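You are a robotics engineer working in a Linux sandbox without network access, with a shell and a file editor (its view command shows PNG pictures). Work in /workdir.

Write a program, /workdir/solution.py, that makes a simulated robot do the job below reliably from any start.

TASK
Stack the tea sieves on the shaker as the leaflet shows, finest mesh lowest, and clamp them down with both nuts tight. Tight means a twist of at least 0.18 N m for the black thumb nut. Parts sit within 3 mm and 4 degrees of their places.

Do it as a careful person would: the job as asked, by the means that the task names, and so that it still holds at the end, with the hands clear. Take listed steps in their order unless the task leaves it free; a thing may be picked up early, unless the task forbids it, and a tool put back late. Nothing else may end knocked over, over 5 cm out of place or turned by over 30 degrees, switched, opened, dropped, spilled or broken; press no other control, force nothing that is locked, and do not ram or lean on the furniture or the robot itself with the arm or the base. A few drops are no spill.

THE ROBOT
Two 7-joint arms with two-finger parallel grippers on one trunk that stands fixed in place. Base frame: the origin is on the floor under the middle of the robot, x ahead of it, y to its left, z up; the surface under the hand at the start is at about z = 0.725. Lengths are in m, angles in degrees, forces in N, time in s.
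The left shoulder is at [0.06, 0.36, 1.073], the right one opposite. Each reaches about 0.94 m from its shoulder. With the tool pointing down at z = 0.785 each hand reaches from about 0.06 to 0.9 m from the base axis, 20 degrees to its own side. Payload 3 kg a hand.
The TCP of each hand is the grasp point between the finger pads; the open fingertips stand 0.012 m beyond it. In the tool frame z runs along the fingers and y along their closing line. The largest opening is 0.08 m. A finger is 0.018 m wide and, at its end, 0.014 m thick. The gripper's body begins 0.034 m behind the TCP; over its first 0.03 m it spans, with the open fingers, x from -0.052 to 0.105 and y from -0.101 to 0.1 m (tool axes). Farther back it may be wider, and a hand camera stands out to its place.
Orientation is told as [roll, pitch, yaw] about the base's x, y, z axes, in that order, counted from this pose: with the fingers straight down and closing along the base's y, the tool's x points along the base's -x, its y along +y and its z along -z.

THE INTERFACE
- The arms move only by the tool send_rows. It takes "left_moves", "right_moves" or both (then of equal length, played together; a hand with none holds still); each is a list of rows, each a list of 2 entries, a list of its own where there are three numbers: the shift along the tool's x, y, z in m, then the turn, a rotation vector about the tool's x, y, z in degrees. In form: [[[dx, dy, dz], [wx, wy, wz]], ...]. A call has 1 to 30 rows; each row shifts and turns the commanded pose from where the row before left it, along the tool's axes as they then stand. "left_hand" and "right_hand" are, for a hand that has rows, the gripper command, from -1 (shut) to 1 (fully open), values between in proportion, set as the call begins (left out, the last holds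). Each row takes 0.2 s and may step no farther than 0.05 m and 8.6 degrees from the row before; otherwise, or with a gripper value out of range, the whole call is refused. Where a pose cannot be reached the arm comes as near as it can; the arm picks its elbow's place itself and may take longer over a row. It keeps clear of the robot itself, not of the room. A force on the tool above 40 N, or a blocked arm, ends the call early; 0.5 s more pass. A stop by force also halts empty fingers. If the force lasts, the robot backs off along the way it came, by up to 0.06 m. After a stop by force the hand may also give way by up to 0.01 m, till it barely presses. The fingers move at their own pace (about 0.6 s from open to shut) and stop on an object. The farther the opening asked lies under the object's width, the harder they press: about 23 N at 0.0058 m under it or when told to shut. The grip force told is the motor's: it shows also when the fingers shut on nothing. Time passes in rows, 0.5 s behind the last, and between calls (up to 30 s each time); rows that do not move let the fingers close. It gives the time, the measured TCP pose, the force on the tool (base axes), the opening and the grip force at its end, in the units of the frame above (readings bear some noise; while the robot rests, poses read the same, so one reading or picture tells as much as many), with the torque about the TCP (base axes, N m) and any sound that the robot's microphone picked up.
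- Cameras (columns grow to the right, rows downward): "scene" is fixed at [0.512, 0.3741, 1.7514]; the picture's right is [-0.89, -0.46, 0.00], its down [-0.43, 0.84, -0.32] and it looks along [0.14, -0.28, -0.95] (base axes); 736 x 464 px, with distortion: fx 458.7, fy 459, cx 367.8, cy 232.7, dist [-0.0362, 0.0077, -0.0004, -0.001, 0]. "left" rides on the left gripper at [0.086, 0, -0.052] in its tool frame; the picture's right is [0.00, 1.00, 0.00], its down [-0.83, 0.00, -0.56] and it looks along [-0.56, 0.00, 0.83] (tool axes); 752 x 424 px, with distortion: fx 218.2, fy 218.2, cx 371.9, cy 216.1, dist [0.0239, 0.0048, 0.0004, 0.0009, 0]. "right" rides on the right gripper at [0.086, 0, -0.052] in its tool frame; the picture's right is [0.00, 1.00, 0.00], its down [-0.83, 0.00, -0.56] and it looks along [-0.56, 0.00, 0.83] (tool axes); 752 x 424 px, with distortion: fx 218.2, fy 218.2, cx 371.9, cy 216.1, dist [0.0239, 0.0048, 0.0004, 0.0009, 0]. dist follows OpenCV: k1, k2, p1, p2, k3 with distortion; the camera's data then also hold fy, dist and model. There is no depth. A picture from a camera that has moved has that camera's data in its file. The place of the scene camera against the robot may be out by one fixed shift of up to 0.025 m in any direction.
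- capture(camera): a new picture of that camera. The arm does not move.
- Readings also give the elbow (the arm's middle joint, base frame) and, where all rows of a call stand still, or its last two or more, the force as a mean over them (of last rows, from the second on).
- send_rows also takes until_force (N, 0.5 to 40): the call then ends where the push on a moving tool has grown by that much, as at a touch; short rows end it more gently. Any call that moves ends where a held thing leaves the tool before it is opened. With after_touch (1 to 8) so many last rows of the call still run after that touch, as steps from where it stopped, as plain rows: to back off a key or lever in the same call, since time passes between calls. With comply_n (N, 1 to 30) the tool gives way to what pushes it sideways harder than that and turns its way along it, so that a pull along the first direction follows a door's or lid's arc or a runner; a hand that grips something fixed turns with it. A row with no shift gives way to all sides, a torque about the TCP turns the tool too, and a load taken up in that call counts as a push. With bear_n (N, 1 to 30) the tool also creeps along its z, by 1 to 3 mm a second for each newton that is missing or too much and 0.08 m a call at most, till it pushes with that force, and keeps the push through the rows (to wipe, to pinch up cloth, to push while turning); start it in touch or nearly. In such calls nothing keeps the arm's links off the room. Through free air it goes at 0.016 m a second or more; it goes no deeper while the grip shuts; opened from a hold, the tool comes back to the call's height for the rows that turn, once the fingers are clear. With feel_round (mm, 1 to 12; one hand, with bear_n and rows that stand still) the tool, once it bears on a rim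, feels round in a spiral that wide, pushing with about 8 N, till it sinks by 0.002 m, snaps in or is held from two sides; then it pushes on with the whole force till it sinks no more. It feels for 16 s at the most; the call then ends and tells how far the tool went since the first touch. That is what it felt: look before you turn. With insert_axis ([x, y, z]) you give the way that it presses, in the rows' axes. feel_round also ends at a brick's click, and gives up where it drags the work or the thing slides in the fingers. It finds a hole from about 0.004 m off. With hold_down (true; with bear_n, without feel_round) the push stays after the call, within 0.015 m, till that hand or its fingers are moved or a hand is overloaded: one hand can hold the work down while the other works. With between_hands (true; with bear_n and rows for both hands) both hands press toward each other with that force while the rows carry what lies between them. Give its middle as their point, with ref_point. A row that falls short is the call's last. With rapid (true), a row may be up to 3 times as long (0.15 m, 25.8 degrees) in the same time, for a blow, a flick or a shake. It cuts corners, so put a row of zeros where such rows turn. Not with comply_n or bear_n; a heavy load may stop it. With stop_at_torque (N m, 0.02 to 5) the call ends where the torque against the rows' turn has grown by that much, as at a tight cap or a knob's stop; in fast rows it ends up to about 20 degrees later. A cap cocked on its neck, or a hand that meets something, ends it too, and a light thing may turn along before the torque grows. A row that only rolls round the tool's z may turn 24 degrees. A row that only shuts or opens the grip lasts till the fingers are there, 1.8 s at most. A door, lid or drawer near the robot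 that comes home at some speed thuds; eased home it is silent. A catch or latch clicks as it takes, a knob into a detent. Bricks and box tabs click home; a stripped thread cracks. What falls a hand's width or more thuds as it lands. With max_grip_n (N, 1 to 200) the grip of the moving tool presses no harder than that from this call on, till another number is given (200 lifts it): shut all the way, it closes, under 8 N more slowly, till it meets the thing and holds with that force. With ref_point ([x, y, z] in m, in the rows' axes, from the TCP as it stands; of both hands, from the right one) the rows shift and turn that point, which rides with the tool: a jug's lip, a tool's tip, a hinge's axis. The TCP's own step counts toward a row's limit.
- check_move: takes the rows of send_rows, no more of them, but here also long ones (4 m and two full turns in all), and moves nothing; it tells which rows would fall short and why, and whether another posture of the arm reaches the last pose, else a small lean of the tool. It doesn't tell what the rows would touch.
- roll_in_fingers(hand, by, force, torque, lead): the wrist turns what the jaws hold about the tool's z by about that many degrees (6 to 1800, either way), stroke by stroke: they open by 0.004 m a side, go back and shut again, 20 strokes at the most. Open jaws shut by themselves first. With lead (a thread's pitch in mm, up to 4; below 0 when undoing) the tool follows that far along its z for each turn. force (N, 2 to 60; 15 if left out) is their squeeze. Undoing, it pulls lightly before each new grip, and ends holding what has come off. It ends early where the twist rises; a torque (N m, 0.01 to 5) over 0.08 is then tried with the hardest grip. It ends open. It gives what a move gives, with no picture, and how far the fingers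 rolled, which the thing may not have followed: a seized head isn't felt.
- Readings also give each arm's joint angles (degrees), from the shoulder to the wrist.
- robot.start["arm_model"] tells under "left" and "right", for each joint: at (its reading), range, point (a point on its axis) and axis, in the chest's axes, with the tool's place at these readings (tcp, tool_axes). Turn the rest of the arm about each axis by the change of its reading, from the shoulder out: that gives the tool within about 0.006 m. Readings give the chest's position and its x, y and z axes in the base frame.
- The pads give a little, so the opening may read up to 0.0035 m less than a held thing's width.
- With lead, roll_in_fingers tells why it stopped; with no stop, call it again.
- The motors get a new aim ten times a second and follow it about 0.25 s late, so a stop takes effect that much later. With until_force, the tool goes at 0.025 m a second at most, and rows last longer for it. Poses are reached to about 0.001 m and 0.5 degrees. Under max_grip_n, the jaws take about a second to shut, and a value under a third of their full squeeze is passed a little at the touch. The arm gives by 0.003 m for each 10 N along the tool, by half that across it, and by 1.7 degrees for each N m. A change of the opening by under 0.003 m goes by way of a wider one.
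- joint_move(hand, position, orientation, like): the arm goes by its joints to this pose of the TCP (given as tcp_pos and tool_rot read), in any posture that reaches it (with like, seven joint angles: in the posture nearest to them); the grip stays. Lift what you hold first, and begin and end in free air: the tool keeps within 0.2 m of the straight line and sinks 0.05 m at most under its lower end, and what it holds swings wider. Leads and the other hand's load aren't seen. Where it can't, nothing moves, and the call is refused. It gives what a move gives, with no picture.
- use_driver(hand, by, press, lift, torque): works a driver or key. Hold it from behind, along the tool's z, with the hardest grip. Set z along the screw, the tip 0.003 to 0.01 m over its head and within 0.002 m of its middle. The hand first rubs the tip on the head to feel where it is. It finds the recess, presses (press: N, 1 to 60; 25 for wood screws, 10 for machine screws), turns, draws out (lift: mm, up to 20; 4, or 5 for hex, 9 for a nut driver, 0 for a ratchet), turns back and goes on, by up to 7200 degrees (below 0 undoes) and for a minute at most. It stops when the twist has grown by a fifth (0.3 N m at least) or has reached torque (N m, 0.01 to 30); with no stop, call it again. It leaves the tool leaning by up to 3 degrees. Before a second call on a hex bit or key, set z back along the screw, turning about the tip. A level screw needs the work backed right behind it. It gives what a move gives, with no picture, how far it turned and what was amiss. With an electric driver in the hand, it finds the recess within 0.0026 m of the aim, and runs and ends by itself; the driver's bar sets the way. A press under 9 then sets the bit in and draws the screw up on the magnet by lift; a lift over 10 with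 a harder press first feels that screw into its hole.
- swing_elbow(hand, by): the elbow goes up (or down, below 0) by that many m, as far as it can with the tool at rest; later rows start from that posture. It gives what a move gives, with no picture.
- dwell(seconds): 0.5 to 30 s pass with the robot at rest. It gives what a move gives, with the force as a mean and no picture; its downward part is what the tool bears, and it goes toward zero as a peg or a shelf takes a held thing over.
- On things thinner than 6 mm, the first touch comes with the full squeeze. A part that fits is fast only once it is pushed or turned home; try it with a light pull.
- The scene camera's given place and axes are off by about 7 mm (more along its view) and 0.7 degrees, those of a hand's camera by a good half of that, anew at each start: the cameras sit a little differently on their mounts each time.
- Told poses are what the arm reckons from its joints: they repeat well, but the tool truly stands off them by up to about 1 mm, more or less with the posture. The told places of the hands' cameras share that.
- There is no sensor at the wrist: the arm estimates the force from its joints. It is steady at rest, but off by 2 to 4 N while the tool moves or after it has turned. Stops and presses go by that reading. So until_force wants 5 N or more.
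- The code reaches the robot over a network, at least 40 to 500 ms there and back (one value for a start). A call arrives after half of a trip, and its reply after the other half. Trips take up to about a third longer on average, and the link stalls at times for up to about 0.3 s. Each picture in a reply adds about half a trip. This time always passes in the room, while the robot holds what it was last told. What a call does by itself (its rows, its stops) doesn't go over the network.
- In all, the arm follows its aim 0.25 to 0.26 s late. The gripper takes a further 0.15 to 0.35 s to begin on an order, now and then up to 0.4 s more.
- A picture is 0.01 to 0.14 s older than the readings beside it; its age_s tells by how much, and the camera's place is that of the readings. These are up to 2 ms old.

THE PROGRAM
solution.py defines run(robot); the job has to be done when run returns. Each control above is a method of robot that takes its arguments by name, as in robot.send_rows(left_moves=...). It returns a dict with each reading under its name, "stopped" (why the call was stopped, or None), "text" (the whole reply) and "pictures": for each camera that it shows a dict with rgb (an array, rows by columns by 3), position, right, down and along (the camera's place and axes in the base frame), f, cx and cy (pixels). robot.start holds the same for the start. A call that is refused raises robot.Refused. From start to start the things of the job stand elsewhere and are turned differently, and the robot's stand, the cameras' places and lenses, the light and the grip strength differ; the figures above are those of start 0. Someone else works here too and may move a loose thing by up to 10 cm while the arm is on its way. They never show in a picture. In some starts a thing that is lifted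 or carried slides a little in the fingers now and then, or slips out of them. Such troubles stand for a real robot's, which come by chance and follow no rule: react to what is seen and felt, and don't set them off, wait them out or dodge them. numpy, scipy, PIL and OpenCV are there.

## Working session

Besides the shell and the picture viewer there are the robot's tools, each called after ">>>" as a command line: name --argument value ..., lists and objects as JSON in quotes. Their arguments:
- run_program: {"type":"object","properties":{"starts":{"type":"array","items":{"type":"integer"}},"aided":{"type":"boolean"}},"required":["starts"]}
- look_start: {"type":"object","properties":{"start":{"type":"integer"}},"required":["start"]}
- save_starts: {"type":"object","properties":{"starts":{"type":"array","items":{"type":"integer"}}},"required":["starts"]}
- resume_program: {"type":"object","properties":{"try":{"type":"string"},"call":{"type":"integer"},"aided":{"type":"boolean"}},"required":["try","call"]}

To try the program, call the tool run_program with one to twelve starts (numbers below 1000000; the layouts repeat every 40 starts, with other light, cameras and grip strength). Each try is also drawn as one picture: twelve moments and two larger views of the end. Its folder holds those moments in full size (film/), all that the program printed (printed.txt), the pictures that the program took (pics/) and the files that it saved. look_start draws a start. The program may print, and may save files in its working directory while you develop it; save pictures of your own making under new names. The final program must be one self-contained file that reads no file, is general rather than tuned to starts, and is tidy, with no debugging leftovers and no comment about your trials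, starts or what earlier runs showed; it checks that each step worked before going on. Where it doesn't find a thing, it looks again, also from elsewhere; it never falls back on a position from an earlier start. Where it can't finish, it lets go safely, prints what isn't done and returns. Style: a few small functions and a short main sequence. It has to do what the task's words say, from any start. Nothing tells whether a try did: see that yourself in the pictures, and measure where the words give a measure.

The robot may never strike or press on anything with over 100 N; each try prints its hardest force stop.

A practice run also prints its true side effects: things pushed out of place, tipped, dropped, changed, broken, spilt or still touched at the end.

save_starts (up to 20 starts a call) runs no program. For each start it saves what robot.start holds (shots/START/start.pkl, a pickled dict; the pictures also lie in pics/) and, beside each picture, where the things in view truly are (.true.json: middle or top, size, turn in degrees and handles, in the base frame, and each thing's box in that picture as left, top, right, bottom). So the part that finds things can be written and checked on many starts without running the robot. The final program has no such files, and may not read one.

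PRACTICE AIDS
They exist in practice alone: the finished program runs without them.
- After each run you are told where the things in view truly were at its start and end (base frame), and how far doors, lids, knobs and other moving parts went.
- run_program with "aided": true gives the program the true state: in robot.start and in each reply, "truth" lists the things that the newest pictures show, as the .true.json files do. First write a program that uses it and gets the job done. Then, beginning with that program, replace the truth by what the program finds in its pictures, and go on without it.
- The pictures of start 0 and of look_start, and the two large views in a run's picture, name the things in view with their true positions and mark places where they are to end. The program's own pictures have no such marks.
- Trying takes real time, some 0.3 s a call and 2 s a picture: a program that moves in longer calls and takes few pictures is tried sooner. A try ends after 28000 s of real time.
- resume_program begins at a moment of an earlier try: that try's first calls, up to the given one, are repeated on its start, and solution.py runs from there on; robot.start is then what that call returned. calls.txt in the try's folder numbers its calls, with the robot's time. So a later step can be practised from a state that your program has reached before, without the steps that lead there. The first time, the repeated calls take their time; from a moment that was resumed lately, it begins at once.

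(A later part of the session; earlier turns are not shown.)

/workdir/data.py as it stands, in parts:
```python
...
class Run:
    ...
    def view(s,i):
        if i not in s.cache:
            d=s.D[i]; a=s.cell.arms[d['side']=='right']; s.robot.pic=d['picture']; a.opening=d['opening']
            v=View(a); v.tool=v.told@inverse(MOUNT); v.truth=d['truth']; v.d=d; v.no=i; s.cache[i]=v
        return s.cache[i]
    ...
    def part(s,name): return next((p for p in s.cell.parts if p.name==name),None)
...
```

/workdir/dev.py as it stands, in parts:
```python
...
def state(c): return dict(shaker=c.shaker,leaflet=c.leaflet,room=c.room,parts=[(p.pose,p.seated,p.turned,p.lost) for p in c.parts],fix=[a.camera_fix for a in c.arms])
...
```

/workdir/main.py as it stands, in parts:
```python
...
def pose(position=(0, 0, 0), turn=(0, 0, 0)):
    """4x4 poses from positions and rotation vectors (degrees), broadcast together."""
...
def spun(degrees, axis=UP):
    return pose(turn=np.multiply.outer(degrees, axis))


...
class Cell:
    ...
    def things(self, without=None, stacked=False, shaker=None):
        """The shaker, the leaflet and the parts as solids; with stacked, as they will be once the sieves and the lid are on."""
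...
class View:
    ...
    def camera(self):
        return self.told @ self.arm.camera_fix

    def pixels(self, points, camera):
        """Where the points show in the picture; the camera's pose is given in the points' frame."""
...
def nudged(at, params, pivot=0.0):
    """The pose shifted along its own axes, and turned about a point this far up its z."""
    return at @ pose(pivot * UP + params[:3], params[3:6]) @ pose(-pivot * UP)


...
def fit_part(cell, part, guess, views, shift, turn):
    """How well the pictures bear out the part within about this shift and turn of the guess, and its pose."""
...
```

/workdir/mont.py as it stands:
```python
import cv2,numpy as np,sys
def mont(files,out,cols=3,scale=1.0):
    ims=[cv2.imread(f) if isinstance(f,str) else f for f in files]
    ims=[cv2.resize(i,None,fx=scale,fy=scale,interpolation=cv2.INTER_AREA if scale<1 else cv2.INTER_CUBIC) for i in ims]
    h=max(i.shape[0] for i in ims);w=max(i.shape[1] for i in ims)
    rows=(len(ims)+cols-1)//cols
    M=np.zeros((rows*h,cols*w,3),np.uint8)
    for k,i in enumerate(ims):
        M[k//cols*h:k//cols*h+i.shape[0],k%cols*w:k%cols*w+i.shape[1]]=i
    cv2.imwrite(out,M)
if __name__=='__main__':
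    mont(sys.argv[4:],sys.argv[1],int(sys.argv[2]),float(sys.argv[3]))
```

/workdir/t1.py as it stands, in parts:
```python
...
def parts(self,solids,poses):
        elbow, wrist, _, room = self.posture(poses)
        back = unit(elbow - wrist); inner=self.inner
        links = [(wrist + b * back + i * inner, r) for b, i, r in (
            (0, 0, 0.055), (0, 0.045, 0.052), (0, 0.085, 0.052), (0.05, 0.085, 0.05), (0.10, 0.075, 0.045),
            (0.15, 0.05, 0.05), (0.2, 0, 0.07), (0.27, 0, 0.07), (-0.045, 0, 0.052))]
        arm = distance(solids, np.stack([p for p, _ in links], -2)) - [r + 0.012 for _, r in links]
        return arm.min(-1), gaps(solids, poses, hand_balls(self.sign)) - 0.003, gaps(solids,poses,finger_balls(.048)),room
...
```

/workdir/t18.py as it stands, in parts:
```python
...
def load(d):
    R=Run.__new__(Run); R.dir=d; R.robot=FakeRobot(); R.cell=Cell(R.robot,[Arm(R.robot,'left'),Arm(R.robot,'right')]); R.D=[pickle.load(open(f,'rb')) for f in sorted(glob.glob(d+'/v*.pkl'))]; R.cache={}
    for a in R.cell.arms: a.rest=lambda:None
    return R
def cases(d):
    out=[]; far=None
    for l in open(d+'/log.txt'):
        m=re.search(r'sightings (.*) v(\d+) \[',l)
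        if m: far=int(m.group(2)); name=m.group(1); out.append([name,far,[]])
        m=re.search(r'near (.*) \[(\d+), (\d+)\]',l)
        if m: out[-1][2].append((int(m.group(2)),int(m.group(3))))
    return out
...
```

```bash
cd /workdir; echo "#### 161"; grep -v "elbow\|TXT" runs/035_start161/log.txt | sed 's/ cpu.*//' | awk '/== seat left nut/{f=1} f' | cut -c1-170 | head -24; echo "#### 168"; grep -v "elbow\|TXT" runs/035_start168/log.txt | sed 's/ cpu.*//' | awk '/== seat right nut/{f=1} f' | cut -c1-170 | head -60; echo "#### 171"; grep -v "elbow\|TXT" runs/035_start171/log.txt | sed 's/ cpu.*//' | awk '/== seat right nut/{f=1} f' | cut -c1-170 | head -40
```

```text
#### 161
[596 t1044 r1511] == seat left nut
[603 t1055 r1523] spot left nut v128 ['pick'] 0.67 err [-0.5  0.1  0.2] tilt 2.0/0 moved [-0.7  0.4  0.1]
[609 t1062 r1533] spot left nut v129 ['pick', 'check_load'] 0.64 err [-0.  -0.3 -0.1] tilt 0.7/0 moved [-0.  -1.8 -0.4]
[609 t1062 r1533] pick left nut l c-0.0 t1/0 goal [0.6   0.016 0.964] opening 0.0300
[610 t1064 r1536] INJECT left nut rel [-0.024  0.418  0.009]
[612 t1068 r1540] !! injected drop | left off [ 0.   0.1 -0.1] rot [ 0. -0.  0.] F [ 0.2  2.3 -2.3] op 0.0000 room 0.135 None [  8.2  18.4   1.2 131.   -3.9  31.4 -39.7]
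[623 t1085 r1565] sightings left nut v130 [([0.02, 0.43, -0.05], 'black')]
[630 t1102 r1582] near left nut [133, 134] 0.63 [ 0.018  0.429 -0.029] err [-0.7 -0.5 -0.9] tilt 179.4/180 black
[630 t1102 r1583] near left nut [133, 134] 0.66 [ 0.018  0.429 -0.029] err [-0.7 -0.5 -0.9] tilt 179.4/180 black
[630 t1102 r1585] relay_plan left nut None
[630 t1102 r1585] shove_plan left nut None
[630 t1102 r1585] !! no hand can take it to its place | left off [ 0.5  0.4 -0.4] rot [0.3 0.  0.2] F [ 0.8  1.3 -0.7] op 0.0120 room 0.137 None [-15.7  23.2  13.5 125.3 
[640 t1122 r1608] sightings left nut v135 [([0.02, 0.43, -0.05], 'black'), ([-0.32, 0.53, -0.04], 'black')]
[646 t1137 r1625] near left nut [138, 139] 0.62 [ 0.018  0.429 -0.029] err [-0.6 -0.4 -1. ] tilt 179.3/180 black
[646 t1137 r1625] near left nut [138, 139] 0.66 [ 0.018  0.429 -0.029] err [-0.5 -0.4 -1. ] tilt 179.3/180 black
[646 t1137 r1627] relay_plan left nut None
[646 t1137 r1627] shove_plan left nut None
[646 t1137 r1627] !! no hand can take it to its place | left off [ 0.2 -0.5  0.1] rot [0.2 0.2 0. ] F [0.3 1.1 0.9] op 0.0120 room 0.138 None [ -9.3  22.9   7.3 125.2  -5
[656 t1158 r1654] sightings left nut v140 [([0.02, 0.43, -0.05], 'black')]
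[662 t1172 r1669] near left nut [143, 144] 0.62 [ 0.018  0.429 -0.029] err [-0.7 -0.3 -0.6] tilt 178.9/180 black
[662 t1172 r1669] near left nut [143, 144] 0.65 [ 0.018  0.429 -0.029] err [-0.7 -0.3 -0.7] tilt 179.1/180 black
[662 t1172 r1672] relay_plan left nut None
[662 t1172 r1672] shove_plan left nut None
[662 t1172 r1672] !! no hand can take it to its place | left off [-0.5 -0.3  0.2] rot [0.5 0.1 0.4] F [ 1.2  1.  -0.7] op 0.0120 room 0.138 None [ -2.7  22.6   0.9 125.4 
#### 168
[513 t757 r1123] == seat right nut
[519 t770 r1137] spot right nut v111 ['pick'] 0.20 None moved None
[519 t770 r1137] !! it is not where it was | right off [ 0.1 -0.2  0. ] rot [-0.  0. -0.] F [-0.4  1.4  0.4] op 0.0425 room 0.147 None [ 23.1  37.5   5.9 110.2  -6.3  34.
[529 t783 r1159] sightings right nut v112 [([-0.16, -0.01, -0.04], 'black')]
[536 t798 r1176] near right nut [115, 116] 0.72 [-0.162 -0.014 -0.035] err [-0.5 -0.4  0.4] tilt 3.3/0 black
[536 t798 r1176] near right nut [115, 116] 0.72 [-0.162 -0.014 -0.036] err [-0.4 -0.3  0.4] tilt 4.0/0 black
[539 t801 r1181] spot right nut v117 ['pick'] 0.66 err [-1.3 -0.7  0.9] tilt 1.7/0 moved [-1.3 -0.8  0.4]
[545 t809 r1191] spot right nut v118 ['pick', 'check_load'] 0.65 err [-0.1 -1.1  0.3] tilt 1.2/0 moved [ 1.1  0.5 -0.3]
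[545 t809 r1191] pick right nut r c0.1 t3/0 goal [ 0.752 -0.137  0.964] opening 0.0300
[547 t811 r1196] INJECT right nut rel [-0.091 -0.042  0.143]
[549 t814 r1199] !! injected drop | right off [ 0.  -0.3  0. ] rot [-0. -0.  0.] F [-0.6  0.2 -2.1] op 0.0000 room 0.082 None [ 27.6  30.   -9.5  86.2   4.7  64.6 -14.7]
[560 t828 r1220] sightings right nut v119 [([-0.11, -0.04, -0.04], 'black'), ([-0.18, -0.4, -0.02], 'black'), ([-0.19, -0.43, -0.04], 'black')]
[568 t842 r1236] near right nut [122, 123] 0.63 [-0.112 -0.045 -0.04 ] err [-0.5 -0.2 -4.5] tilt 4.8/180 black
[568 t842 r1236] near right nut [122, 123] 0.63 [-0.112 -0.045 -0.04 ] err [-0.5 -0.1 -4.5] tilt 4.9/180 black
[572 t847 r1242] spot right nut v124 ['pick'] 0.58 err [-0.8 -0.6  0.9] tilt 179.5/180 moved [-1.  -0.9 21.4]
[572 t847 r1242] !! it lies otherwise than was thought | right off [-0.3  0.3 -0.3] rot [ 0.  -0.   0.2] F [-1.  0.  0.] op 0.0430 room 0.111 None [ 28.6  38.6  -4.8 111.
[573 t848 r1245] relay_plan right nut None
[573 t848 r1248] shove_plan right nut l c1.6 t15/15 goal [ 0.639 -0.187  0.732]
[586 t885 r1292] spot right nut v125 ['shove'] 0.63 err [-0.6 -1.4  2.5] tilt 178.8/180 moved [-0.5 -1.7 18.6]
[586 t885 r1295] relay_plan right nut None
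[586 t885 r1298] shove_plan right nut r c0.8 t0/0 goal [ 0.667 -0.217  0.732]
[595 t902 r1318] spot right nut v126 ['shove'] 0.63 err [-2.  -1.4  0.4] tilt 29.2/180 moved [1.5 4.4 1.5]
[599 t906 r1324] spot right nut v127 ['pick'] 0.61 err [-1.1 -1.  -4. ] tilt 2.5/180 moved [-1.6 -3.  -5.4]
[599 t906 r1324] !! it lies otherwise than was thought | right off [-0.1  0.   0. ] rot [0.1 0.1 0. ] F [-0.6 -0.8  2.1] op 0.0432 room 0.117 None [ -2.9  38.   15.4 112.
[603 t910 r1330] spot right nut v128 ['pick'] 0.65 err [-0.9 -0.6  0.7] tilt 179.7/180 moved [ 0.4  0.7 20.7]
[603 t910 r1330] !! it lies otherwise than was thought | right off [-0. -0. -0.] rot [ 0.1  0.  -0. ] F [1.2 0.  2.2] op 0.0432 room 0.105 None [ -4.3  39.   16.4 113.5 -
[604 t911 r1334] relay_plan right nut None
[604 t911 r1336] shove_plan right nut r c0.5 t0/0 goal [ 0.643 -0.183  0.732]
[614 t930 r1360] spot right nut v129 ['shove'] 0.64 err [-1.8 -1.7  2.5] tilt 179.2/180 moved [ 1.  -1.  18.6]
[614 t930 r1362] relay_plan right nut None
[614 t930 r1365] shove_plan right nut r c0.9 t0/0 goal [ 0.668 -0.216  0.732]
[623 t946 r1389] spot right nut v130 ['shove'] 0.63 err [-1.1 -1.5  2.2] tilt 179.1/180 moved [-0.1  0.2 18.3]
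[623 t946 r1392] relay_plan right nut None
[623 t946 r1398] shove_plan right nut r c0.5 t0/0 goal [ 0.644 -0.183  0.732]
[632 t963 r1421] spot right nut v131 ['shove'] 0.62 err [-1.4 -1.7  2.4] tilt 178.9/180 moved [ 1.6 -2.2 18.4]
[632 t963 r1424] relay_plan right nut None
[632 t963 r1426] shove_plan right nut r c0.9 t0/0 goal [ 0.67  -0.218  0.732]
[641 t980 r1447] spot right nut v132 ['shove'] 0.63 err [-1.6 -1.8  2.2] tilt 179.2/180 moved [-0.1 -0.1 18.3]
[641 t980 r1447] !! it does not sit right | right off [ 0.2 -0.2 -0. ] rot [-0.1  0.1 -0.2] F [ 0.8  0.8 -1. ] op 0.0000 room 0.154 None [ 19.   36.9  -5.4 106.3   5.3  3
[643 t983 r1452] relay_plan right nut None
[643 t983 r1455] shove_plan right nut r c0.5 t0/0 goal [ 0.646 -0.186  0.732]
[652 t999 r1475] spot right nut v133 ['shove'] 0.65 err [-0.8 -2.1  2.1] tilt 179.4/180 moved [ 1.6 -1.3 18.2]
[652 t999 r1477] relay_plan right nut None
[652 t999 r1480] shove_plan right nut r c0.9 t0/0 goal [ 0.671 -0.219  0.732]
[661 t1016 r1501] spot right nut v134 ['shove'] 0.64 err [-1.3 -1.5  2. ] tilt 179.5/180 moved [-0.4  0.6 18.1]
[661 t1016 r1503] relay_plan right nut None
[661 t1016 r1506] shove_plan right nut r c0.4 t0/0 goal [ 0.647 -0.186  0.732]
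[670 t1032 r1525] spot right nut v135 ['shove'] 0.63 err [-1.1 -1.3  2.2] tilt 178.9/180 moved [ 1.1 -0.8 18.3]
[670 t1032 r1527] relay_plan right nut None
[670 t1032 r1530] shove_plan right nut r c0.9 t0/0 goal [ 0.672 -0.219  0.732]
[679 t1048 r1548] spot right nut v136 ['shove'] 0.64 err [-1.4 -1.8  2.1] tilt 179.3/180 moved [-0.3 -0.5 18.2]
[679 t1048 r1548] !! it does not sit right | right off [ 0.  -0.   0.5] rot [-0.1 -0.2  0.2] F [ 0.6  0.5 -0.6] op 0.0000 room 0.152 None [ 17.9  36.9  -4.4 106.1   4.1  
[681 t1051 r1553] relay_plan right nut None
[681 t1051 r1556] shove_plan right nut r c0.4 t0/0 goal [ 0.648 -0.188  0.732]
[690 t1068 r1575] spot right nut v137 ['shove'] 0.63 err [-1.6 -1.4  1.9] tilt 179.2/180 moved [ 1.8 -1.6 18. ]
[690 t1068 r1578] relay_plan right nut None
[690 t1068 r1580] shove_plan right nut r c0.9 t0/0 goal [ 0.673 -0.221  0.732]
[699 t1084 r1599] spot right nut v138 ['shove'] 0.63 err [-1.2 -2.   2.2] tilt 178.7/180 moved [-0.4  0.5 18.3]
[699 t1084 r1601] relay_plan right nut None
[699 t1084 r1604] shove_plan right nut r c0.4 t0/0 goal [ 0.649 -0.189  0.732]
#### 171
[595 t1070 r1470] == seat right nut
[601 t1084 r1486] spot right nut v114 ['pick'] 0.15 None moved None
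[601 t1084 r1486] !! it is not where it was | right off [-0.5  0.6 -0.1] rot [ 0.  -0.1  0.1] F [-0.8 -1.1 -1.5] op 0.0428 room 0.138 None [-112.4  -43.2  144.   112.5   
[613 t1103 r1509] sightings right nut v115 [([0.2, -0.05, -0.02], 'black'), ([-0.13, -0.06, -0.04], 'black')]
[625 t1124 r1531] near right nut [118, 119] 0.66 [ 0.193 -0.052 -0.015] err [ 194.8 -130.2 -211. ] tilt 16.0/0 black
[625 t1124 r1532] near right nut [118, 119] 0.52 [ 0.158 -0.067 -0.006] err [292.1  -7.6  19.3] tilt 52.4/90 black
[625 t1124 r1535] relay_plan right nut None
[625 t1124 r1535] shove_plan right nut None
[625 t1124 r1535] !! no hand can take it to its place | right off [-0.1 -0.5 -0.6] rot [ 0.   0.1 -0.3] F [ 0.6  0.  -0.8] op 0.0428 room 0.021 None [-151.1  -65.1  153.4
[643 t1156 r1570] sightings right nut v120 [([-0.14, -0.06, -0.03], 'black'), ([0.0, -0.0, 0.19], 'black'), ([0.2, -0.04, -0.02], 'black')]
[652 t1177 r1590] near right nut [123, 124] 0.38 [-0.135 -0.058 -0.03 ] err [-3.5  0.2 -2.4] tilt 28.7/90 black
[652 t1177 r1591] near right nut [123, 124] 0.38 [-0.136 -0.059 -0.03 ] err [-3.6  0.1 -2.4] tilt 29.2/90 black
[662 t1195 r1614] near right nut [125, 126] 0.26 [ 0.017 -0.003  0.182] err [ 23.3 -80.6 -17.3] tilt 55.0/0 steel
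[662 t1195 r1615] near right nut [125, 126] 0.29 [ 0.026 -0.004  0.193] err [ 34.1 -80.9  -8.8] tilt 74.8/0 steel
[674 t1218 r1644] sightings right nut v127 [([-0.14, -0.06, -0.04], 'black')]
[682 t1236 r1660] near right nut [130, 131] 0.36 [-0.135 -0.058 -0.031] err [-3.3  0.4 -2.8] tilt 27.0/90 black
[682 t1236 r1661] near right nut [130, 131] 0.39 [-0.135 -0.058 -0.031] err [-3.3  0.4 -2.6] tilt 27.0/90 black
[694 t1261 r1683] sightings right nut v132 []
[707 t1287 r1705] sightings right nut v135 []
[720 t1314 r1728] sightings right nut v138 []
[733 t1342 r1757] sightings right nut v141 [([0.24, -0.53, 0.01], 'black'), ([0.19, -0.04, -0.02], 'black')]
[733 t1342 r1757] near right nut [] 0.00 [ 0.241 -0.534  0.005] [ 0.941  -0.5447  0.7735] tilt 5.4 []
[733 t1342 r1757] near right nut [] 0.00 [ 0.241 -0.534  0.005] [ 0.941  -0.5447  0.7735] tilt 5.4 []
[741 t1357 r1769] near right nut [144, 145] 0.41 [ 0.203 -0.047 -0.008] err [ 197.3 -125.8 -207.5] tilt 54.8/0 black
[741 t1357 r1770] near right nut [144, 145] 0.44 [ 0.204 -0.047 -0.008] err [ 197.3 -125.8 -207.4] tilt 55.2/0 black
[756 t1384 r1795] sightings right nut v146 [([0.2, -0.05, -0.02], 'black'), ([-0.13, -0.06, -0.04], 'black')]
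[756 t1384 r1795] near right nut [] 0.00 [ 0.197 -0.045 -0.02 ] [ 0.897  -0.0563  0.7477] tilt 0.8 []
[756 t1384 r1795] near right nut [] 0.00 [ 0.197 -0.045 -0.02 ] [ 0.897  -0.0563  0.7477] tilt 0.8 []
[766 t1404 r1813] near right nut [149, 150] 0.31 [-0.133 -0.059 -0.035] err [-0.9  0.1 -7.3] tilt 26.5/90 black
[766 t1404 r1814] near right nut [149, 150] 0.34 [-0.133 -0.059 -0.035] err [-0.9  0.1 -7.2] tilt 26.5/90 black
[782 t1432 r1849] sightings right nut v151 []
[782 t1432 r1850] relay_plan right nut None
[782 t1432 r1850] shove_plan right nut None
[782 t1432 r1850] !! no hand can take it to its place | right off [-0.1  0.3 -0.1] rot [-0.1 -0.2 -0.1] F [ 0.  -0.6 -0.5] op 0.0428 room 0.032 None [-126.3  -52.7  139.1
[797 t1465 r1886] sightings right nut v154 [([-0.13, -0.06, -0.04], 'black')]
[810 t1491 r1918] near right nut [157, 158] 0.30 [-0.132 -0.059 -0.037] err [-0.6  0.1 -8.4] tilt 25.9/90 black
[810 t1491 r1919] near right nut [157, 158] 0.32 [-0.132 -0.059 -0.036] err [-0.7  0.2 -8.4] tilt 26.4/90 black
[822 t1514 r1948] sightings right nut v159 [([-0.14, -0.06, -0.04], 'black'), ([0.2, -0.04, -0.02], 'black')]
[830 t1532 r1968] near right nut [162, 163] 0.34 [-0.135 -0.058 -0.031] err [-3.   0.6 -3.2] tilt 26.7/90 black
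[830 t1532 r1969] near right nut [162, 163] 0.38 [-0.135 -0.058 -0.031] err [-3.1  0.6 -3.1] tilt 26.7/90 black
```

```bash
cd /workdir; cat > t19.py <<'E'
from t18 import *
def go(d):
    R=load(d); c=R.cell; out=[]
    sets=[(name,n) for name,far,nears in cases(d) if 'nut' in name for n in nears]
    sets+=[(x['now'],(i,)) for i,x in enumerate(R.D) if x['now'] and 'nut' in x['now'] and x['where'][-1:] in(['pick'],['views_of'],['check_load']) and 'search' not in x['where'] and 'put' not in x['where']]
    k=0
    for name,n in sets:
        R.state(n[0]); R.cache={k:v for k,v in R.cache.items() if k<10}; N=[R.view(i) for i in n]; N[0].arm.camera_fix=R.D[n[0]]['fix']; p=R.part(name)
        T=[t for t in dev.things(N,name) if np.linalg.norm(t['centre']-N[0].camera[:3,3])<.23 and t['centre'][2]<.9]
        if not T: continue
        t=min(T,key=lambda t:np.linalg.norm(N[0].pixels(np.array([t['centre']]),N[0].camera)[0]-(376,230)))
        if 10<t['tilt']<170: continue
        if t['tilt']>90:
            k+=1
            if k>9: continue
        p=min(c.parts[-2:],key=lambda q:9 if q.pose is None else np.linalg.norm(q.pose[:3,3]-t['centre']))if not p.lost else p
        G=pose(t['centre'])@spun(180*(t['tilt']>90),(1,0,0))@pose((0,0,-.008))
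        a=fit_part(c,p,G,N,.004,5); b=fit_part(c,p,nudged(G,(0,0,0,180,0,0),.011),N,.004,17)
        out.append((d[-8:],n,R.D[n[0]]['where'][-1],t['tilt']>90,a[0],b[0]))
    return out
if __name__=='__main__':
    ds=[d for a in sys.argv[1:] for d in sorted(glob.glob('/workdir/runs/'+a))]
    with Pool(2) as p: O=[o for r in p.map(go,ds) for o in r]
    for key in sorted({(len(o[1]),o[2],o[3]) for o in O}):
        E=np.array([o[4:] for o in O if (len(o[1]),o[2],o[3])==key]); D=np.sort(E[:,0]-E[:,1])
        print(key,len(E),'true',E[:,0].mean().round(2),'other',E[:,1].mean().round(2),'diff',D[:8].round(2),np.median(D).round(2))
E
OMP_NUM_THREADS=1 timeout 570 python3 t19.py '035*' '034*' '032_start11*'; python3 - <<'E'
import pickle,cv2,numpy as np
from mont import mont
ims=[]
for r,n in (('035_start168',115),('035_start168',117),('035_start168',122),('035_start168',123),('035_start168',124),('035_start171',123),('035_start171',124),('035_start171',118)):
    d=pickle.load(open(f'runs/{r}/v{n:03d}.pkl','rb')); ims.append(cv2.resize(d['picture']['rgb'][130:310,286:466,::-1],None,fx=2,fy=2,interpolation=cv2.INTER_CUBIC))
mont(ims,'v/a.png',4,1)
E
```

```text
(1, 'check_load', False) 47 true 0.63 other 0.36 diff [0.08 0.14 0.17 0.21 0.21 0.22 0.22 0.23] 0.27
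(1, 'pick', False) 53 true 0.62 other 0.42 diff [0.12 0.13 0.13 0.14 0.15 0.15 0.16 0.16] 0.21
(1, 'pick', True) 3 true 0.62 other 0.59 diff [0.03 0.03 0.05] 0.03
(1, 'views_of', False) 38 true 0.63 other 0.45 diff [0.14 0.14 0.14 0.14 0.14 0.14 0.14 0.14] 0.19
(1, 'views_of', True) 4 true 0.63 other 0.56 diff [0.03 0.07 0.09 0.1 ] 0.08
(2, 'views_of', False) 26 true 0.7 other 0.47 diff [0.2  0.22 0.22 0.22 0.22 0.22 0.22 0.22] 0.23
(2, 'views_of', True) 11 true 0.66 other 0.61 diff [0.04 0.04 0.04 0.04 0.04 0.05 0.05 0.05] 0.05
```

View /workdir/v/a.png

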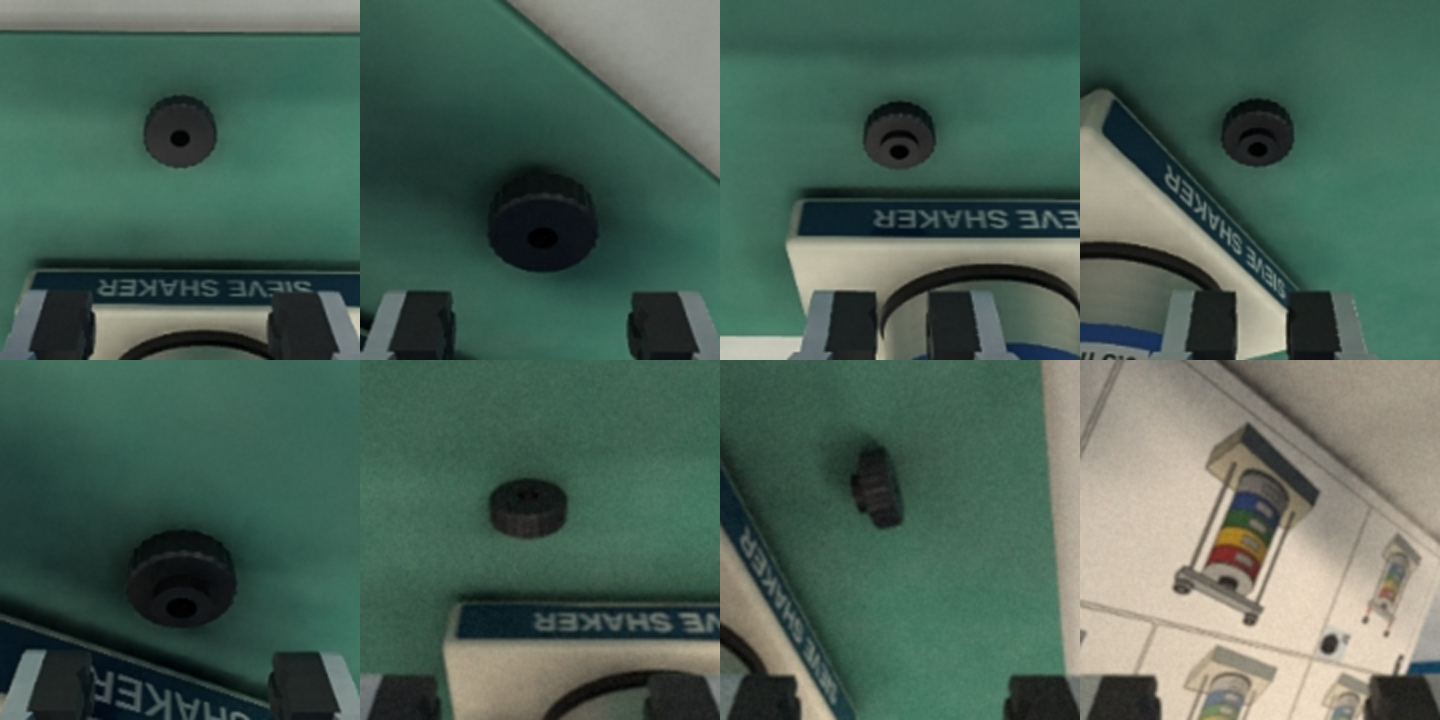

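```bash
cd /workdir; ls; wc -l src/*.py; cat build.sh; cat wrapper.py; cat solution.py | head -50
```

```text
__pycache__
base.py
build.sh
bundle.py
cal1.py
corr6.npy
data.py
dev.py
drift.py
good_029.py
kin.py
lf.py
m1.txt
m2.txt
main.py
mc.py
meas.py
meas2.py
mon.log
mont.py
pics
runs
s1.new
s1.txt
s2.new
s2.txt
shots
show.py
show2.py
sim.py
slips.py
solution.py
src
src_v1
src_v2
src_v3
start0
sup.py
t1.py
t10.py
t11.py
t12.py
t13.py
t14.py
t15.py
t16.py
t17.py
t18.py
t19.py
t2.py
t3.py
t4.py
t5.py
t6.py
t7.py
t8.py
t9.py
tr.py
v
vis.py
wrapper.py
   74 src/a_geom.py
  132 src/b_world.py
  128 src/c_arm.py
  237 src/d_plan.py
  172 src/e_view.py
  176 src/f_see.py
  460 src/g_act.py
 1379 total
#!/bin/bash
cd /workdir && cat src/[a-z]_*.py > main.py && python3 -c "import main"
import sys; sys.path.insert(0,'/workdir')
import main, dev
def run(robot):
    main.run(dev.install(robot))
import sys; sys.path.insert(0,'/workdir')
import main, dev
def run(robot):
    r=dev.install(robot); dev.inject(1,[p.name for p in main.kit()],.1,.6)
    main.run_down=main.seat; main.tighten=main.straighten=lambda c,p:None
    main.run(r)
```

```bash
cd /workdir; cat src/a_geom.py src/b_world.py src/c_arm.py
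```

```text
"""Stacks the tea sieves on the shaker and clamps them down with the bar and both thumb nuts."""
from collections import namedtuple
from contextlib import suppress
from dataclasses import dataclass, field
from itertools import product
from operator import itemgetter

import cv2
import numpy as np
from scipy.ndimage import maximum_filter
from scipy.spatial.transform import Rotation

# ---------------------------------------------------------------- the kit (m)

TABLE_Z, BOARD_Z, BASE_Z, ROD_TOP = 0.724, 0.732, 0.768, 0.974
ROD_Y, ROD_R = 0.076, 0.0036
BOARD_CENTRE, BOARD_HALF = np.array([-0.05, 0.0]), np.array([0.15, 0.368])
SIEVE_STEP, PITCH, THREAD_RUN = 0.030, 0.00125, 0.0078
UP = np.array([0.0, 0.0, 1.0])


class Trouble(Exception):
    """A step did not work out."""


# ---------------------------------------------------------------- poses

def unit(v):
    return v / np.maximum(np.linalg.norm(v, axis=-1, keepdims=True), 1e-12)


def dot(a, b):
    return (a * b).sum(-1, keepdims=True)


def pose(position=(0, 0, 0), turn=(0, 0, 0)):
    """4x4 poses from positions and rotation vectors (degrees), broadcast together."""
    position, turn = np.broadcast_arrays(np.asarray(position, float), np.asarray(turn, float))
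    out = np.zeros(position.shape[:-1] + (4, 4))
    out[..., :3, :3] = Rotation.from_rotvec(np.radians(turn.reshape(-1, 3))).as_matrix().reshape(out.shape[:-2] + (3, 3))
    out[..., :3, 3], out[..., 3, 3] = position, 1
    return out


def spun(degrees, axis=UP):
    return pose(turn=np.multiply.outer(degrees, axis))


def inverse(poses):
    return np.linalg.inv(poses)


def apply(poses, points):
    return points @ np.swapaxes(poses[..., :3, :3], -1, -2) + poses[..., None, :3, 3]


def turn_of(poses):
    return np.degrees(Rotation.from_matrix(poses[..., :3, :3]).as_rotvec())


def tilt_of(poses):
    return np.degrees(np.arccos(np.clip(poses[..., 2, 2], -1, 1)))


def moved(poses, shift):
    return pose(shift) @ poses


def swing(a, b):
    """The shortest rotation vector that turns direction a into direction b."""
    return unit(np.cross(a, b)) * np.degrees(np.arccos(np.clip(a @ b, -1, 1)))


DOWN = spun(180, (0, 1, 0))


# ---------------------------------------------------------------- the parts and the room

# The edges that a thing shows. Circles are (x, y, z, radius, side), walls (x, y, foot, top, radius), lines their two ends.
Shape = namedtuple("Shape", "circles walls lines", defaults=((), (), ()))
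NEAR, ALL, FAR = 1, 0, -1


def rectangle(x, y, z):
    corners = [(x, y, z), (-x, y, z), (-x, -y, z), (x, -y, z)]
    return list(zip(corners, corners[1:] + corners[:1]))


SHAKER_SHAPE = Shape([(0, 0, 0.005, 0.0558, FAR), (0, 0, 0, 0.0558, NEAR), (0, 0, 0.005, 0.0495, NEAR), (0, 0, 0, 0.0495, FAR)]
                     + [(0, y, ROD_TOP - BASE_Z, 0.003, ALL) for y in (ROD_Y, -ROD_Y)],
                     [(0, y, 0.01, ROD_TOP - BASE_Z, ROD_R) for y in (ROD_Y, -ROD_Y)], rectangle(0.0703, 0.10, -0.0033))
LEAFLET_SHAPE = Shape(lines=[(a[::-1], b[::-1]) for a, b in rectangle(0.16, 0.21, -0.003)])
SIEVE_SHAPE = Shape([(0, 0, 0.038, 0.0533, ALL), (0, 0, 0.037, 0.049, ALL), (0, 0, 0.0078, 0.0533, NEAR)], [(0, 0, 0.008, 0.038, 0.0533)])
LID_SHAPE = Shape([(0, 0, 0.011, 0.0529, FAR), (0, 0, 0.0096, 0.0527, NEAR), (0, 0, 0.0287, 0.0198, ALL), (0, 0, 0.011, 0.0198, NEAR)],
                  [(0, 0, 0.012, 0.028, 0.0198)])
BAR_SHAPE = Shape([(x, 0, 0.01, 0.0049, ALL) for x in (ROD_Y, -ROD_Y)], (), rectangle(0.092, 0.014, 0.01) + rectangle(0.092, 0.014, 0)
                  + [(a, a[:2] + (0.01,)) for a, _ in rectangle(0.092, 0.014, 0)])
NUT_SHAPE = Shape([(0, 0, 0.016, 0.0152, ALL), (0, 0, 0.006, 0.0159, ALL), (0, 0, 0.016, 0.004, ALL), (0, 0, 0, 0.004, ALL),
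                   (0, 0, 0, 0.0075, ALL)], [(0, 0, 0.006, 0.015, 0.016)])
HUES = {"blue": 215, "green": 123, "yellow": 48, "red": 4}


def all_ways(*angles):
    """Tilts by these angles about y and about x, either way."""
    return tuple((angle * x, angle * y) for angle in angles for x, y in ((0, 1), (0, -1), (1, 0), (-1, 0)))


@dataclass(frozen=True)
class Kind:
    """A sort of part. Its frame lies at the middle of its foot; solids are (height of the centre, half sizes or radius and half height)."""
    shape: Shape
    solids: tuple
    patch: tuple
    holds: tuple
    leans: tuple
    width: tuple
    opening: float
    lead_in: float
    tilts: tuple = all_ways(6)
    is_round: bool = True


SIEVE = Kind(SIEVE_SHAPE, solids=((0.019, (0.053, 0.019)),), patch=(0.051, 0, 0.027), holds=((0, 0.051, 0.024), (0, -0.051, 0.024)),
             leans=(0, 10, 20, 30), width=(0.001, 0.009), opening=0.024, lead_in=0.008)
LID = Kind(LID_SHAPE, solids=((0.0055, (0.053, 0.0055)), (0.02, (0.02, 0.009))), patch=(0.012, 0, 0.028), holds=((0, 0, 0.020),),
           leans=(0, 10, 20, 30), width=(0.034, 0.044), opening=0.056, lead_in=0.008)
BAR = Kind(BAR_SHAPE, solids=((0.005, (0.092, 0.014, 0.005)),), patch=(0.009, 0, 0.01),
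           holds=((0, 0, 0.009), (0.025, 0, 0.009), (-0.025, 0, 0.009)),
           leans=(0, 10, 20, 30), width=(0.023, 0.032), opening=0.038, lead_in=0.027, tilts=all_ways(6)[:2], is_round=False)
NUT = Kind(NUT_SHAPE, solids=((0.011, (0.0155, 0.005)), (0.003, (0.0075, 0.003))), patch=(0.009, 0, 0.013), holds=((0, 0, 0.012),),
           leans=(0, 10, 15, 20, 25, 30, 35, 40, 45), width=(0.026, 0.035), opening=0.043, lead_in=0.010,
           tilts=all_ways(28) + ((180, 0),))


@dataclass(eq=False)
class Part:
    """A part, its seat in the shaker's frame, and where it was last seen."""
    name: str
    kind: Kind
    colour: str
    seat: np.ndarray
    pose: np.ndarray = None
    lost: bool = True
    seated: bool = False
    turned: float = 0.0
    tight: bool = False

    @property
    def sunk(self):
        """How far a nut has gone down its thread."""
        return min(self.turned * PITCH / 360, THREAD_RUN)

    @property
    def place(self):
        return moved(self.seat, -UP * self.sunk)


def kit():
    """The parts in the leaflet's order: the pan, then the sieves from the finest mesh up, the lid, the bar and the nuts."""
    parts = [Part("pan", SIEVE, "steel", np.eye(4))]
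    parts += [Part(f"{colour} sieve", SIEVE, colour, pose((0, 0, i * SIEVE_STEP))) for i, colour in enumerate(HUES, 1)]
    parts += [Part("lid", LID, "black", pose((0, 0, 0.150))), Part("clamp bar", BAR, "steel", pose((0, 0, 0.179), (0, 0, 90)))]
    return parts + [Part(f"{side} nut", NUT, "black", pose((0, y, 0.196))) for side, y in (("left", ROD_Y), ("right", -ROD_Y))]


def solids_of(kind, at):
    return [(at @ pose((0, 0, z)), np.array(half)) for z, half in kind.solids]


def room_round(shaker):
    """The table and the board, then what stands round them, as boxes."""
    boxes = [((0, 0, TABLE_Z - 0.5), (2, 2, 0.5)), ((*BOARD_CENTRE, TABLE_Z), (*BOARD_HALF, BOARD_Z - TABLE_Z)),
             ((-0.03, -0.56, TABLE_Z), (0.19, 0.145, 0.04)), ((0.35, -0.58, TABLE_Z), (0.18, 0.16, 0.18)),
             ((0.1, 0.84, 1), (0.3, 0.2, 1))]
    return [(pose(shaker[:3, 3] * (1, 1, 0) + centre), np.array(half)) for centre, half in boxes]


def shaker_solids(shaker):
    rig = [((0, 0, -0.0195), (0.07, 0.10, 0.0165)), ((0, 0, -0.0015), (0.056, 0.0015))]
    rig += [((0, y, 0.103), (ROD_R, 0.103)) for y in (ROD_Y, -ROD_Y)]
    return [(shaker @ pose(centre), np.array(half)) for centre, half in rig]


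def distance(solids, points):
    """The signed distance from each point to the nearest solid."""
    best = np.full(points.shape[:-1], np.inf, np.float32)
    points = points.astype(np.float32)
    for at, half in solids:
        x, y, z = np.moveaxis((points - at[:3, 3].astype(np.float32)) @ at[:3, :3].astype(np.float32), -1, 0)
        over = [np.abs(c) - np.float32(h) for c, h in zip((x, y, z) if len(half) == 3 else (np.hypot(x, y), z), half)]
        outside = np.sqrt(sum(np.maximum(o, 0) ** 2 for o in over))
        best = np.minimum(best, outside + np.minimum(np.maximum.reduce(over), 0))
    return best


def balls_of(kind):
    """Balls (x, y, z, radius) that fill the rim of a part."""
    z, (size, *_, radius) = kind.solids[0]
    if not kind.is_round:
        return np.array([(x, y, z, radius) for x in np.linspace(-0.087, 0.087, 19) for y in (-0.009, 0.009)])
    angles = np.arange(0, 2 * np.pi, radius / size * 0.7)
    return np.array([((size - radius) * np.cos(a), (size - radius) * np.sin(a), z, radius) for a in angles])


def gaps(solids, poses, balls):
    return (distance(solids, apply(poses, balls[:, :3])) - balls[:, 3]).min(-1)


# ---------------------------------------------------------------- the arms

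UPPER_ARM, FOREARM, FOREARM_BEND = 0.3266, 0.3928, 0.2116
MOUNT = np.array([[0, -0.8273, -0.5618, 0.086], [1, 0, 0, 0], [0, -0.5618, 0.8273, -0.052], [0, 0, 0, 1]])
FOREARM_BALLS = np.array([(0, 0, 0.052), (0, 0.04, 0.054), (0, 0.078, 0.054), (0.05, 0.092, 0.036), (0.09, 0.088, 0.035),
                          (0.13, 0.08, 0.036), (0.17, 0.05, 0.048), (0.22, 0, 0.06), (0.28, 0, 0.06)])
Posture = namedtuple("Posture", "elbow wrist fore inward roll room")


def hand_balls(sign):
    """Balls that cover the gripper's body, its camera and the wrist, in the tool frame."""
    body = [(0, y, -h, r) for h, r in ((0.055, 0.023), (0.082, 0.031)) for y in np.linspace(r - 0.103, 0.103 - r, 9)]
    body += [(x, y, -0.043, 0.009) for x in (-0.011, 0.011) for y in (-0.093, 0.093)]
    camera = [(x, 0, -0.065, 0.024) for x in (-0.034, 0.05, 0.091)] + [(-0.043, 0, -0.044, 0.009)]
    wrist = [(0, 0, -h, 0.047) for h in (0.13, 0.17, 0.21, 0.25, 0.28)] + [(0, sign * 0.06, -0.13, 0.036)]
    return np.array(body + camera + wrist)


def finger_balls(opening):
    """Balls that cover the fingers, in the tool frame."""
    back = ((0.004, 0.008), (0.010, 0.008), (0.013, 0), (0.016, -0.007), (0.019, -0.014), (0.022, -0.021), (0.022, -0.03))
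    half = np.array([(x, opening / 2 + y, z, 0.004) for x in (-0.005, 0.005) for y, z in back]
                    + [(x, opening / 2 + y, 0.011, 0.001) for x in (-0.008, 0.008) for y in (0.001, 0.013)])
    return np.vstack([half, half * (1, -1, 1, 1)])


class Arm:
    """One arm: its readings, a model of its links with the elbow up, and its plain moves."""

    def __init__(self, robot, side):
        self.robot, self.side = robot, side
        self.sign = 1 if side == "left" else -1
        self.shoulder = np.array([0.06, 0.36 * self.sign, 1.073])
        self.camera_fix = np.eye(4)
        self.load = self.in_hand = None
        self.take(robot.start)

    def take(self, reply):
        self.reply = reply
        self.pose = pose(self.read("tcp_pos")) @ DOWN
        self.pose[:3, :3] = Rotation.from_euler("xyz", self.read("tool_rot"), degrees=True).as_matrix() @ DOWN[:3, :3]
        self.opening, self.roll = float(self.read("opening")), float(self.read("joint angles")[6])
        return reply

    def read(self, name):
        return np.array(self.reply[f"{self.side}_{name}"])

    def posture(self, poses):
        """Where the links lie at these tool poses, the wrist's roll, and the room to the joints' limits (below 0: out of reach)."""
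        tcp, axis = poses[..., :3, 3], poses[..., :3, 2]
        fore = outward = unit((tcp - self.shoulder) * (1, 1, 0))
        for _ in range(4):
            lead = fore + 0.15 * outward
            offset = unit(lead - dot(lead, axis) * axis)
            wrist = tcp - 0.207 * axis - 0.088 * offset
            span = np.linalg.norm(wrist - self.shoulder, axis=-1, keepdims=True)
            along = (wrist - self.shoulder) / span
            above = unit(UP - dot(UP, along) * along)
            angle = np.arccos(np.clip((FOREARM ** 2 + span ** 2 - UPPER_ARM ** 2) / (2 * FOREARM * span), -1, 1))
            fore = np.cos(angle + FOREARM_BEND) * along - np.sin(angle + FOREARM_BEND) * above
        roll = self.sign * np.degrees(np.arctan2(-dot(offset, poses[..., :3, 1]), -dot(offset, poses[..., :3, 0])))[..., 0]
        roll = (roll + 225) % 360 - 225
        room = np.minimum.reduce([0.708 - span[..., 0], span[..., 0] - 0.235, (144 - np.abs(roll + 45)) / 500,
                                  (dot(fore, offset)[..., 0] + 0.02) / 4])
        elbow = wrist - FOREARM * (np.cos(angle) * along - np.sin(angle) * above)
        return Posture(elbow, wrist, fore, self.sign * np.cross(axis, offset), roll, room)

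    def clearance(self, solids, poses):
        """The smallest gap between the solids and the hand, wrist or forearm."""
        arm = self.posture(poses)
        links = arm.wrist[..., None, :] + FOREARM_BALLS[:, :2] @ np.stack([-arm.fore, arm.inward], -2)
        return np.minimum((distance(solids, links) - FOREARM_BALLS[:, 2]).min(-1) - 0.012,
                          gaps(solids, poses, hand_balls(self.sign)) - 0.003)

    def line(self, start, goal, step=0.035, turn=8.0, roll=None):
        """Poses along a straight move; the wrist rolls the way that its joint allows."""
        tip = swing(start[:3, 2], goal[:3, 2])
        spin = turn_of(inverse(pose(turn=tip) @ start) @ goal)[2]
        roll = self.posture(start).roll if roll is None else roll
        spin += 360 * np.round((self.sign * (roll - self.posture(goal).roll) - spin) / 360)
        shift = goal[:3, 3] - start[:3, 3]
        count = int(max(np.linalg.norm(shift) / step, np.hypot(np.linalg.norm(tip), spin) / turn)) + 1
        share = np.arange(1, count + 1) / count
        poses = spun(share, tip) @ start @ spun(share * spin)
        poses[:, :3, 3] = start[:3, 3] + np.outer(share, shift)
        return poses

    def play(self, poses, opening=None, start=None, **options):
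        """Runs through the poses, counted from start or from where the tool is; returns why it was stopped, or None."""
        steps = inverse(np.concatenate([[self.pose if start is None else start], poses[:-1]])) @ poses
        rows = [[step[:3, 3].tolist(), turn.tolist()] for step, turn in zip(steps, turn_of(steps))]
        if opening is not None:
            options[f"{self.side}_hand"] = opening / 0.04 - 1
        for first in range(0, len(rows), 30):
            if self.take(self.robot.send_rows(**{f"{self.side}_moves": rows[first:first + 30]}, **options))["stopped"]:
                break
        if self.load and ("left the tool" in str(self.reply["stopped"]) or self.opening < self.load.kind.width[0]):
            self.load.pose, self.load.lost, self.load = self.pose @ self.in_hand, True, None
            raise Trouble("it slipped out of the fingers")
        return self.reply["stopped"]

    def slide(self, goal, step=0.02, **options):
        return self.play(self.line(self.pose, goal, step), **options)

    def settle(self, goal):
        """Goes to the goal, and once more if friction left the tool off it."""
        self.slide(goal)
        if np.linalg.norm(goal[:3, 3] - self.pose[:3, 3]) > 0.0007:
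            self.slide(goal)

    def is_at(self, goal):
        return np.linalg.norm(goal[:3, 3] - self.pose[:3, 3]) < 0.006 and np.linalg.norm(turn_of(inverse(goal) @ self.pose)) < 3

    def grip(self, opening, **options):
        self.play(np.array([self.pose]), opening, **options)

    def rest(self):
        self.take(self.robot.dwell(seconds=0.5))

    def press(self, **options):
        """Bears straight down on what is under the tool."""
        self.play(np.array([self.pose] * 3), bear_n=8, insert_axis=(-UP @ self.pose[:3, :3]).tolist(), **options)

    def raise_elbow(self):
        if np.linalg.norm(self.read("elbow") - self.posture(self.pose).elbow) > 0.05:
            self.take(self.robot.swing_elbow(hand=self.side, by=0.3))
```

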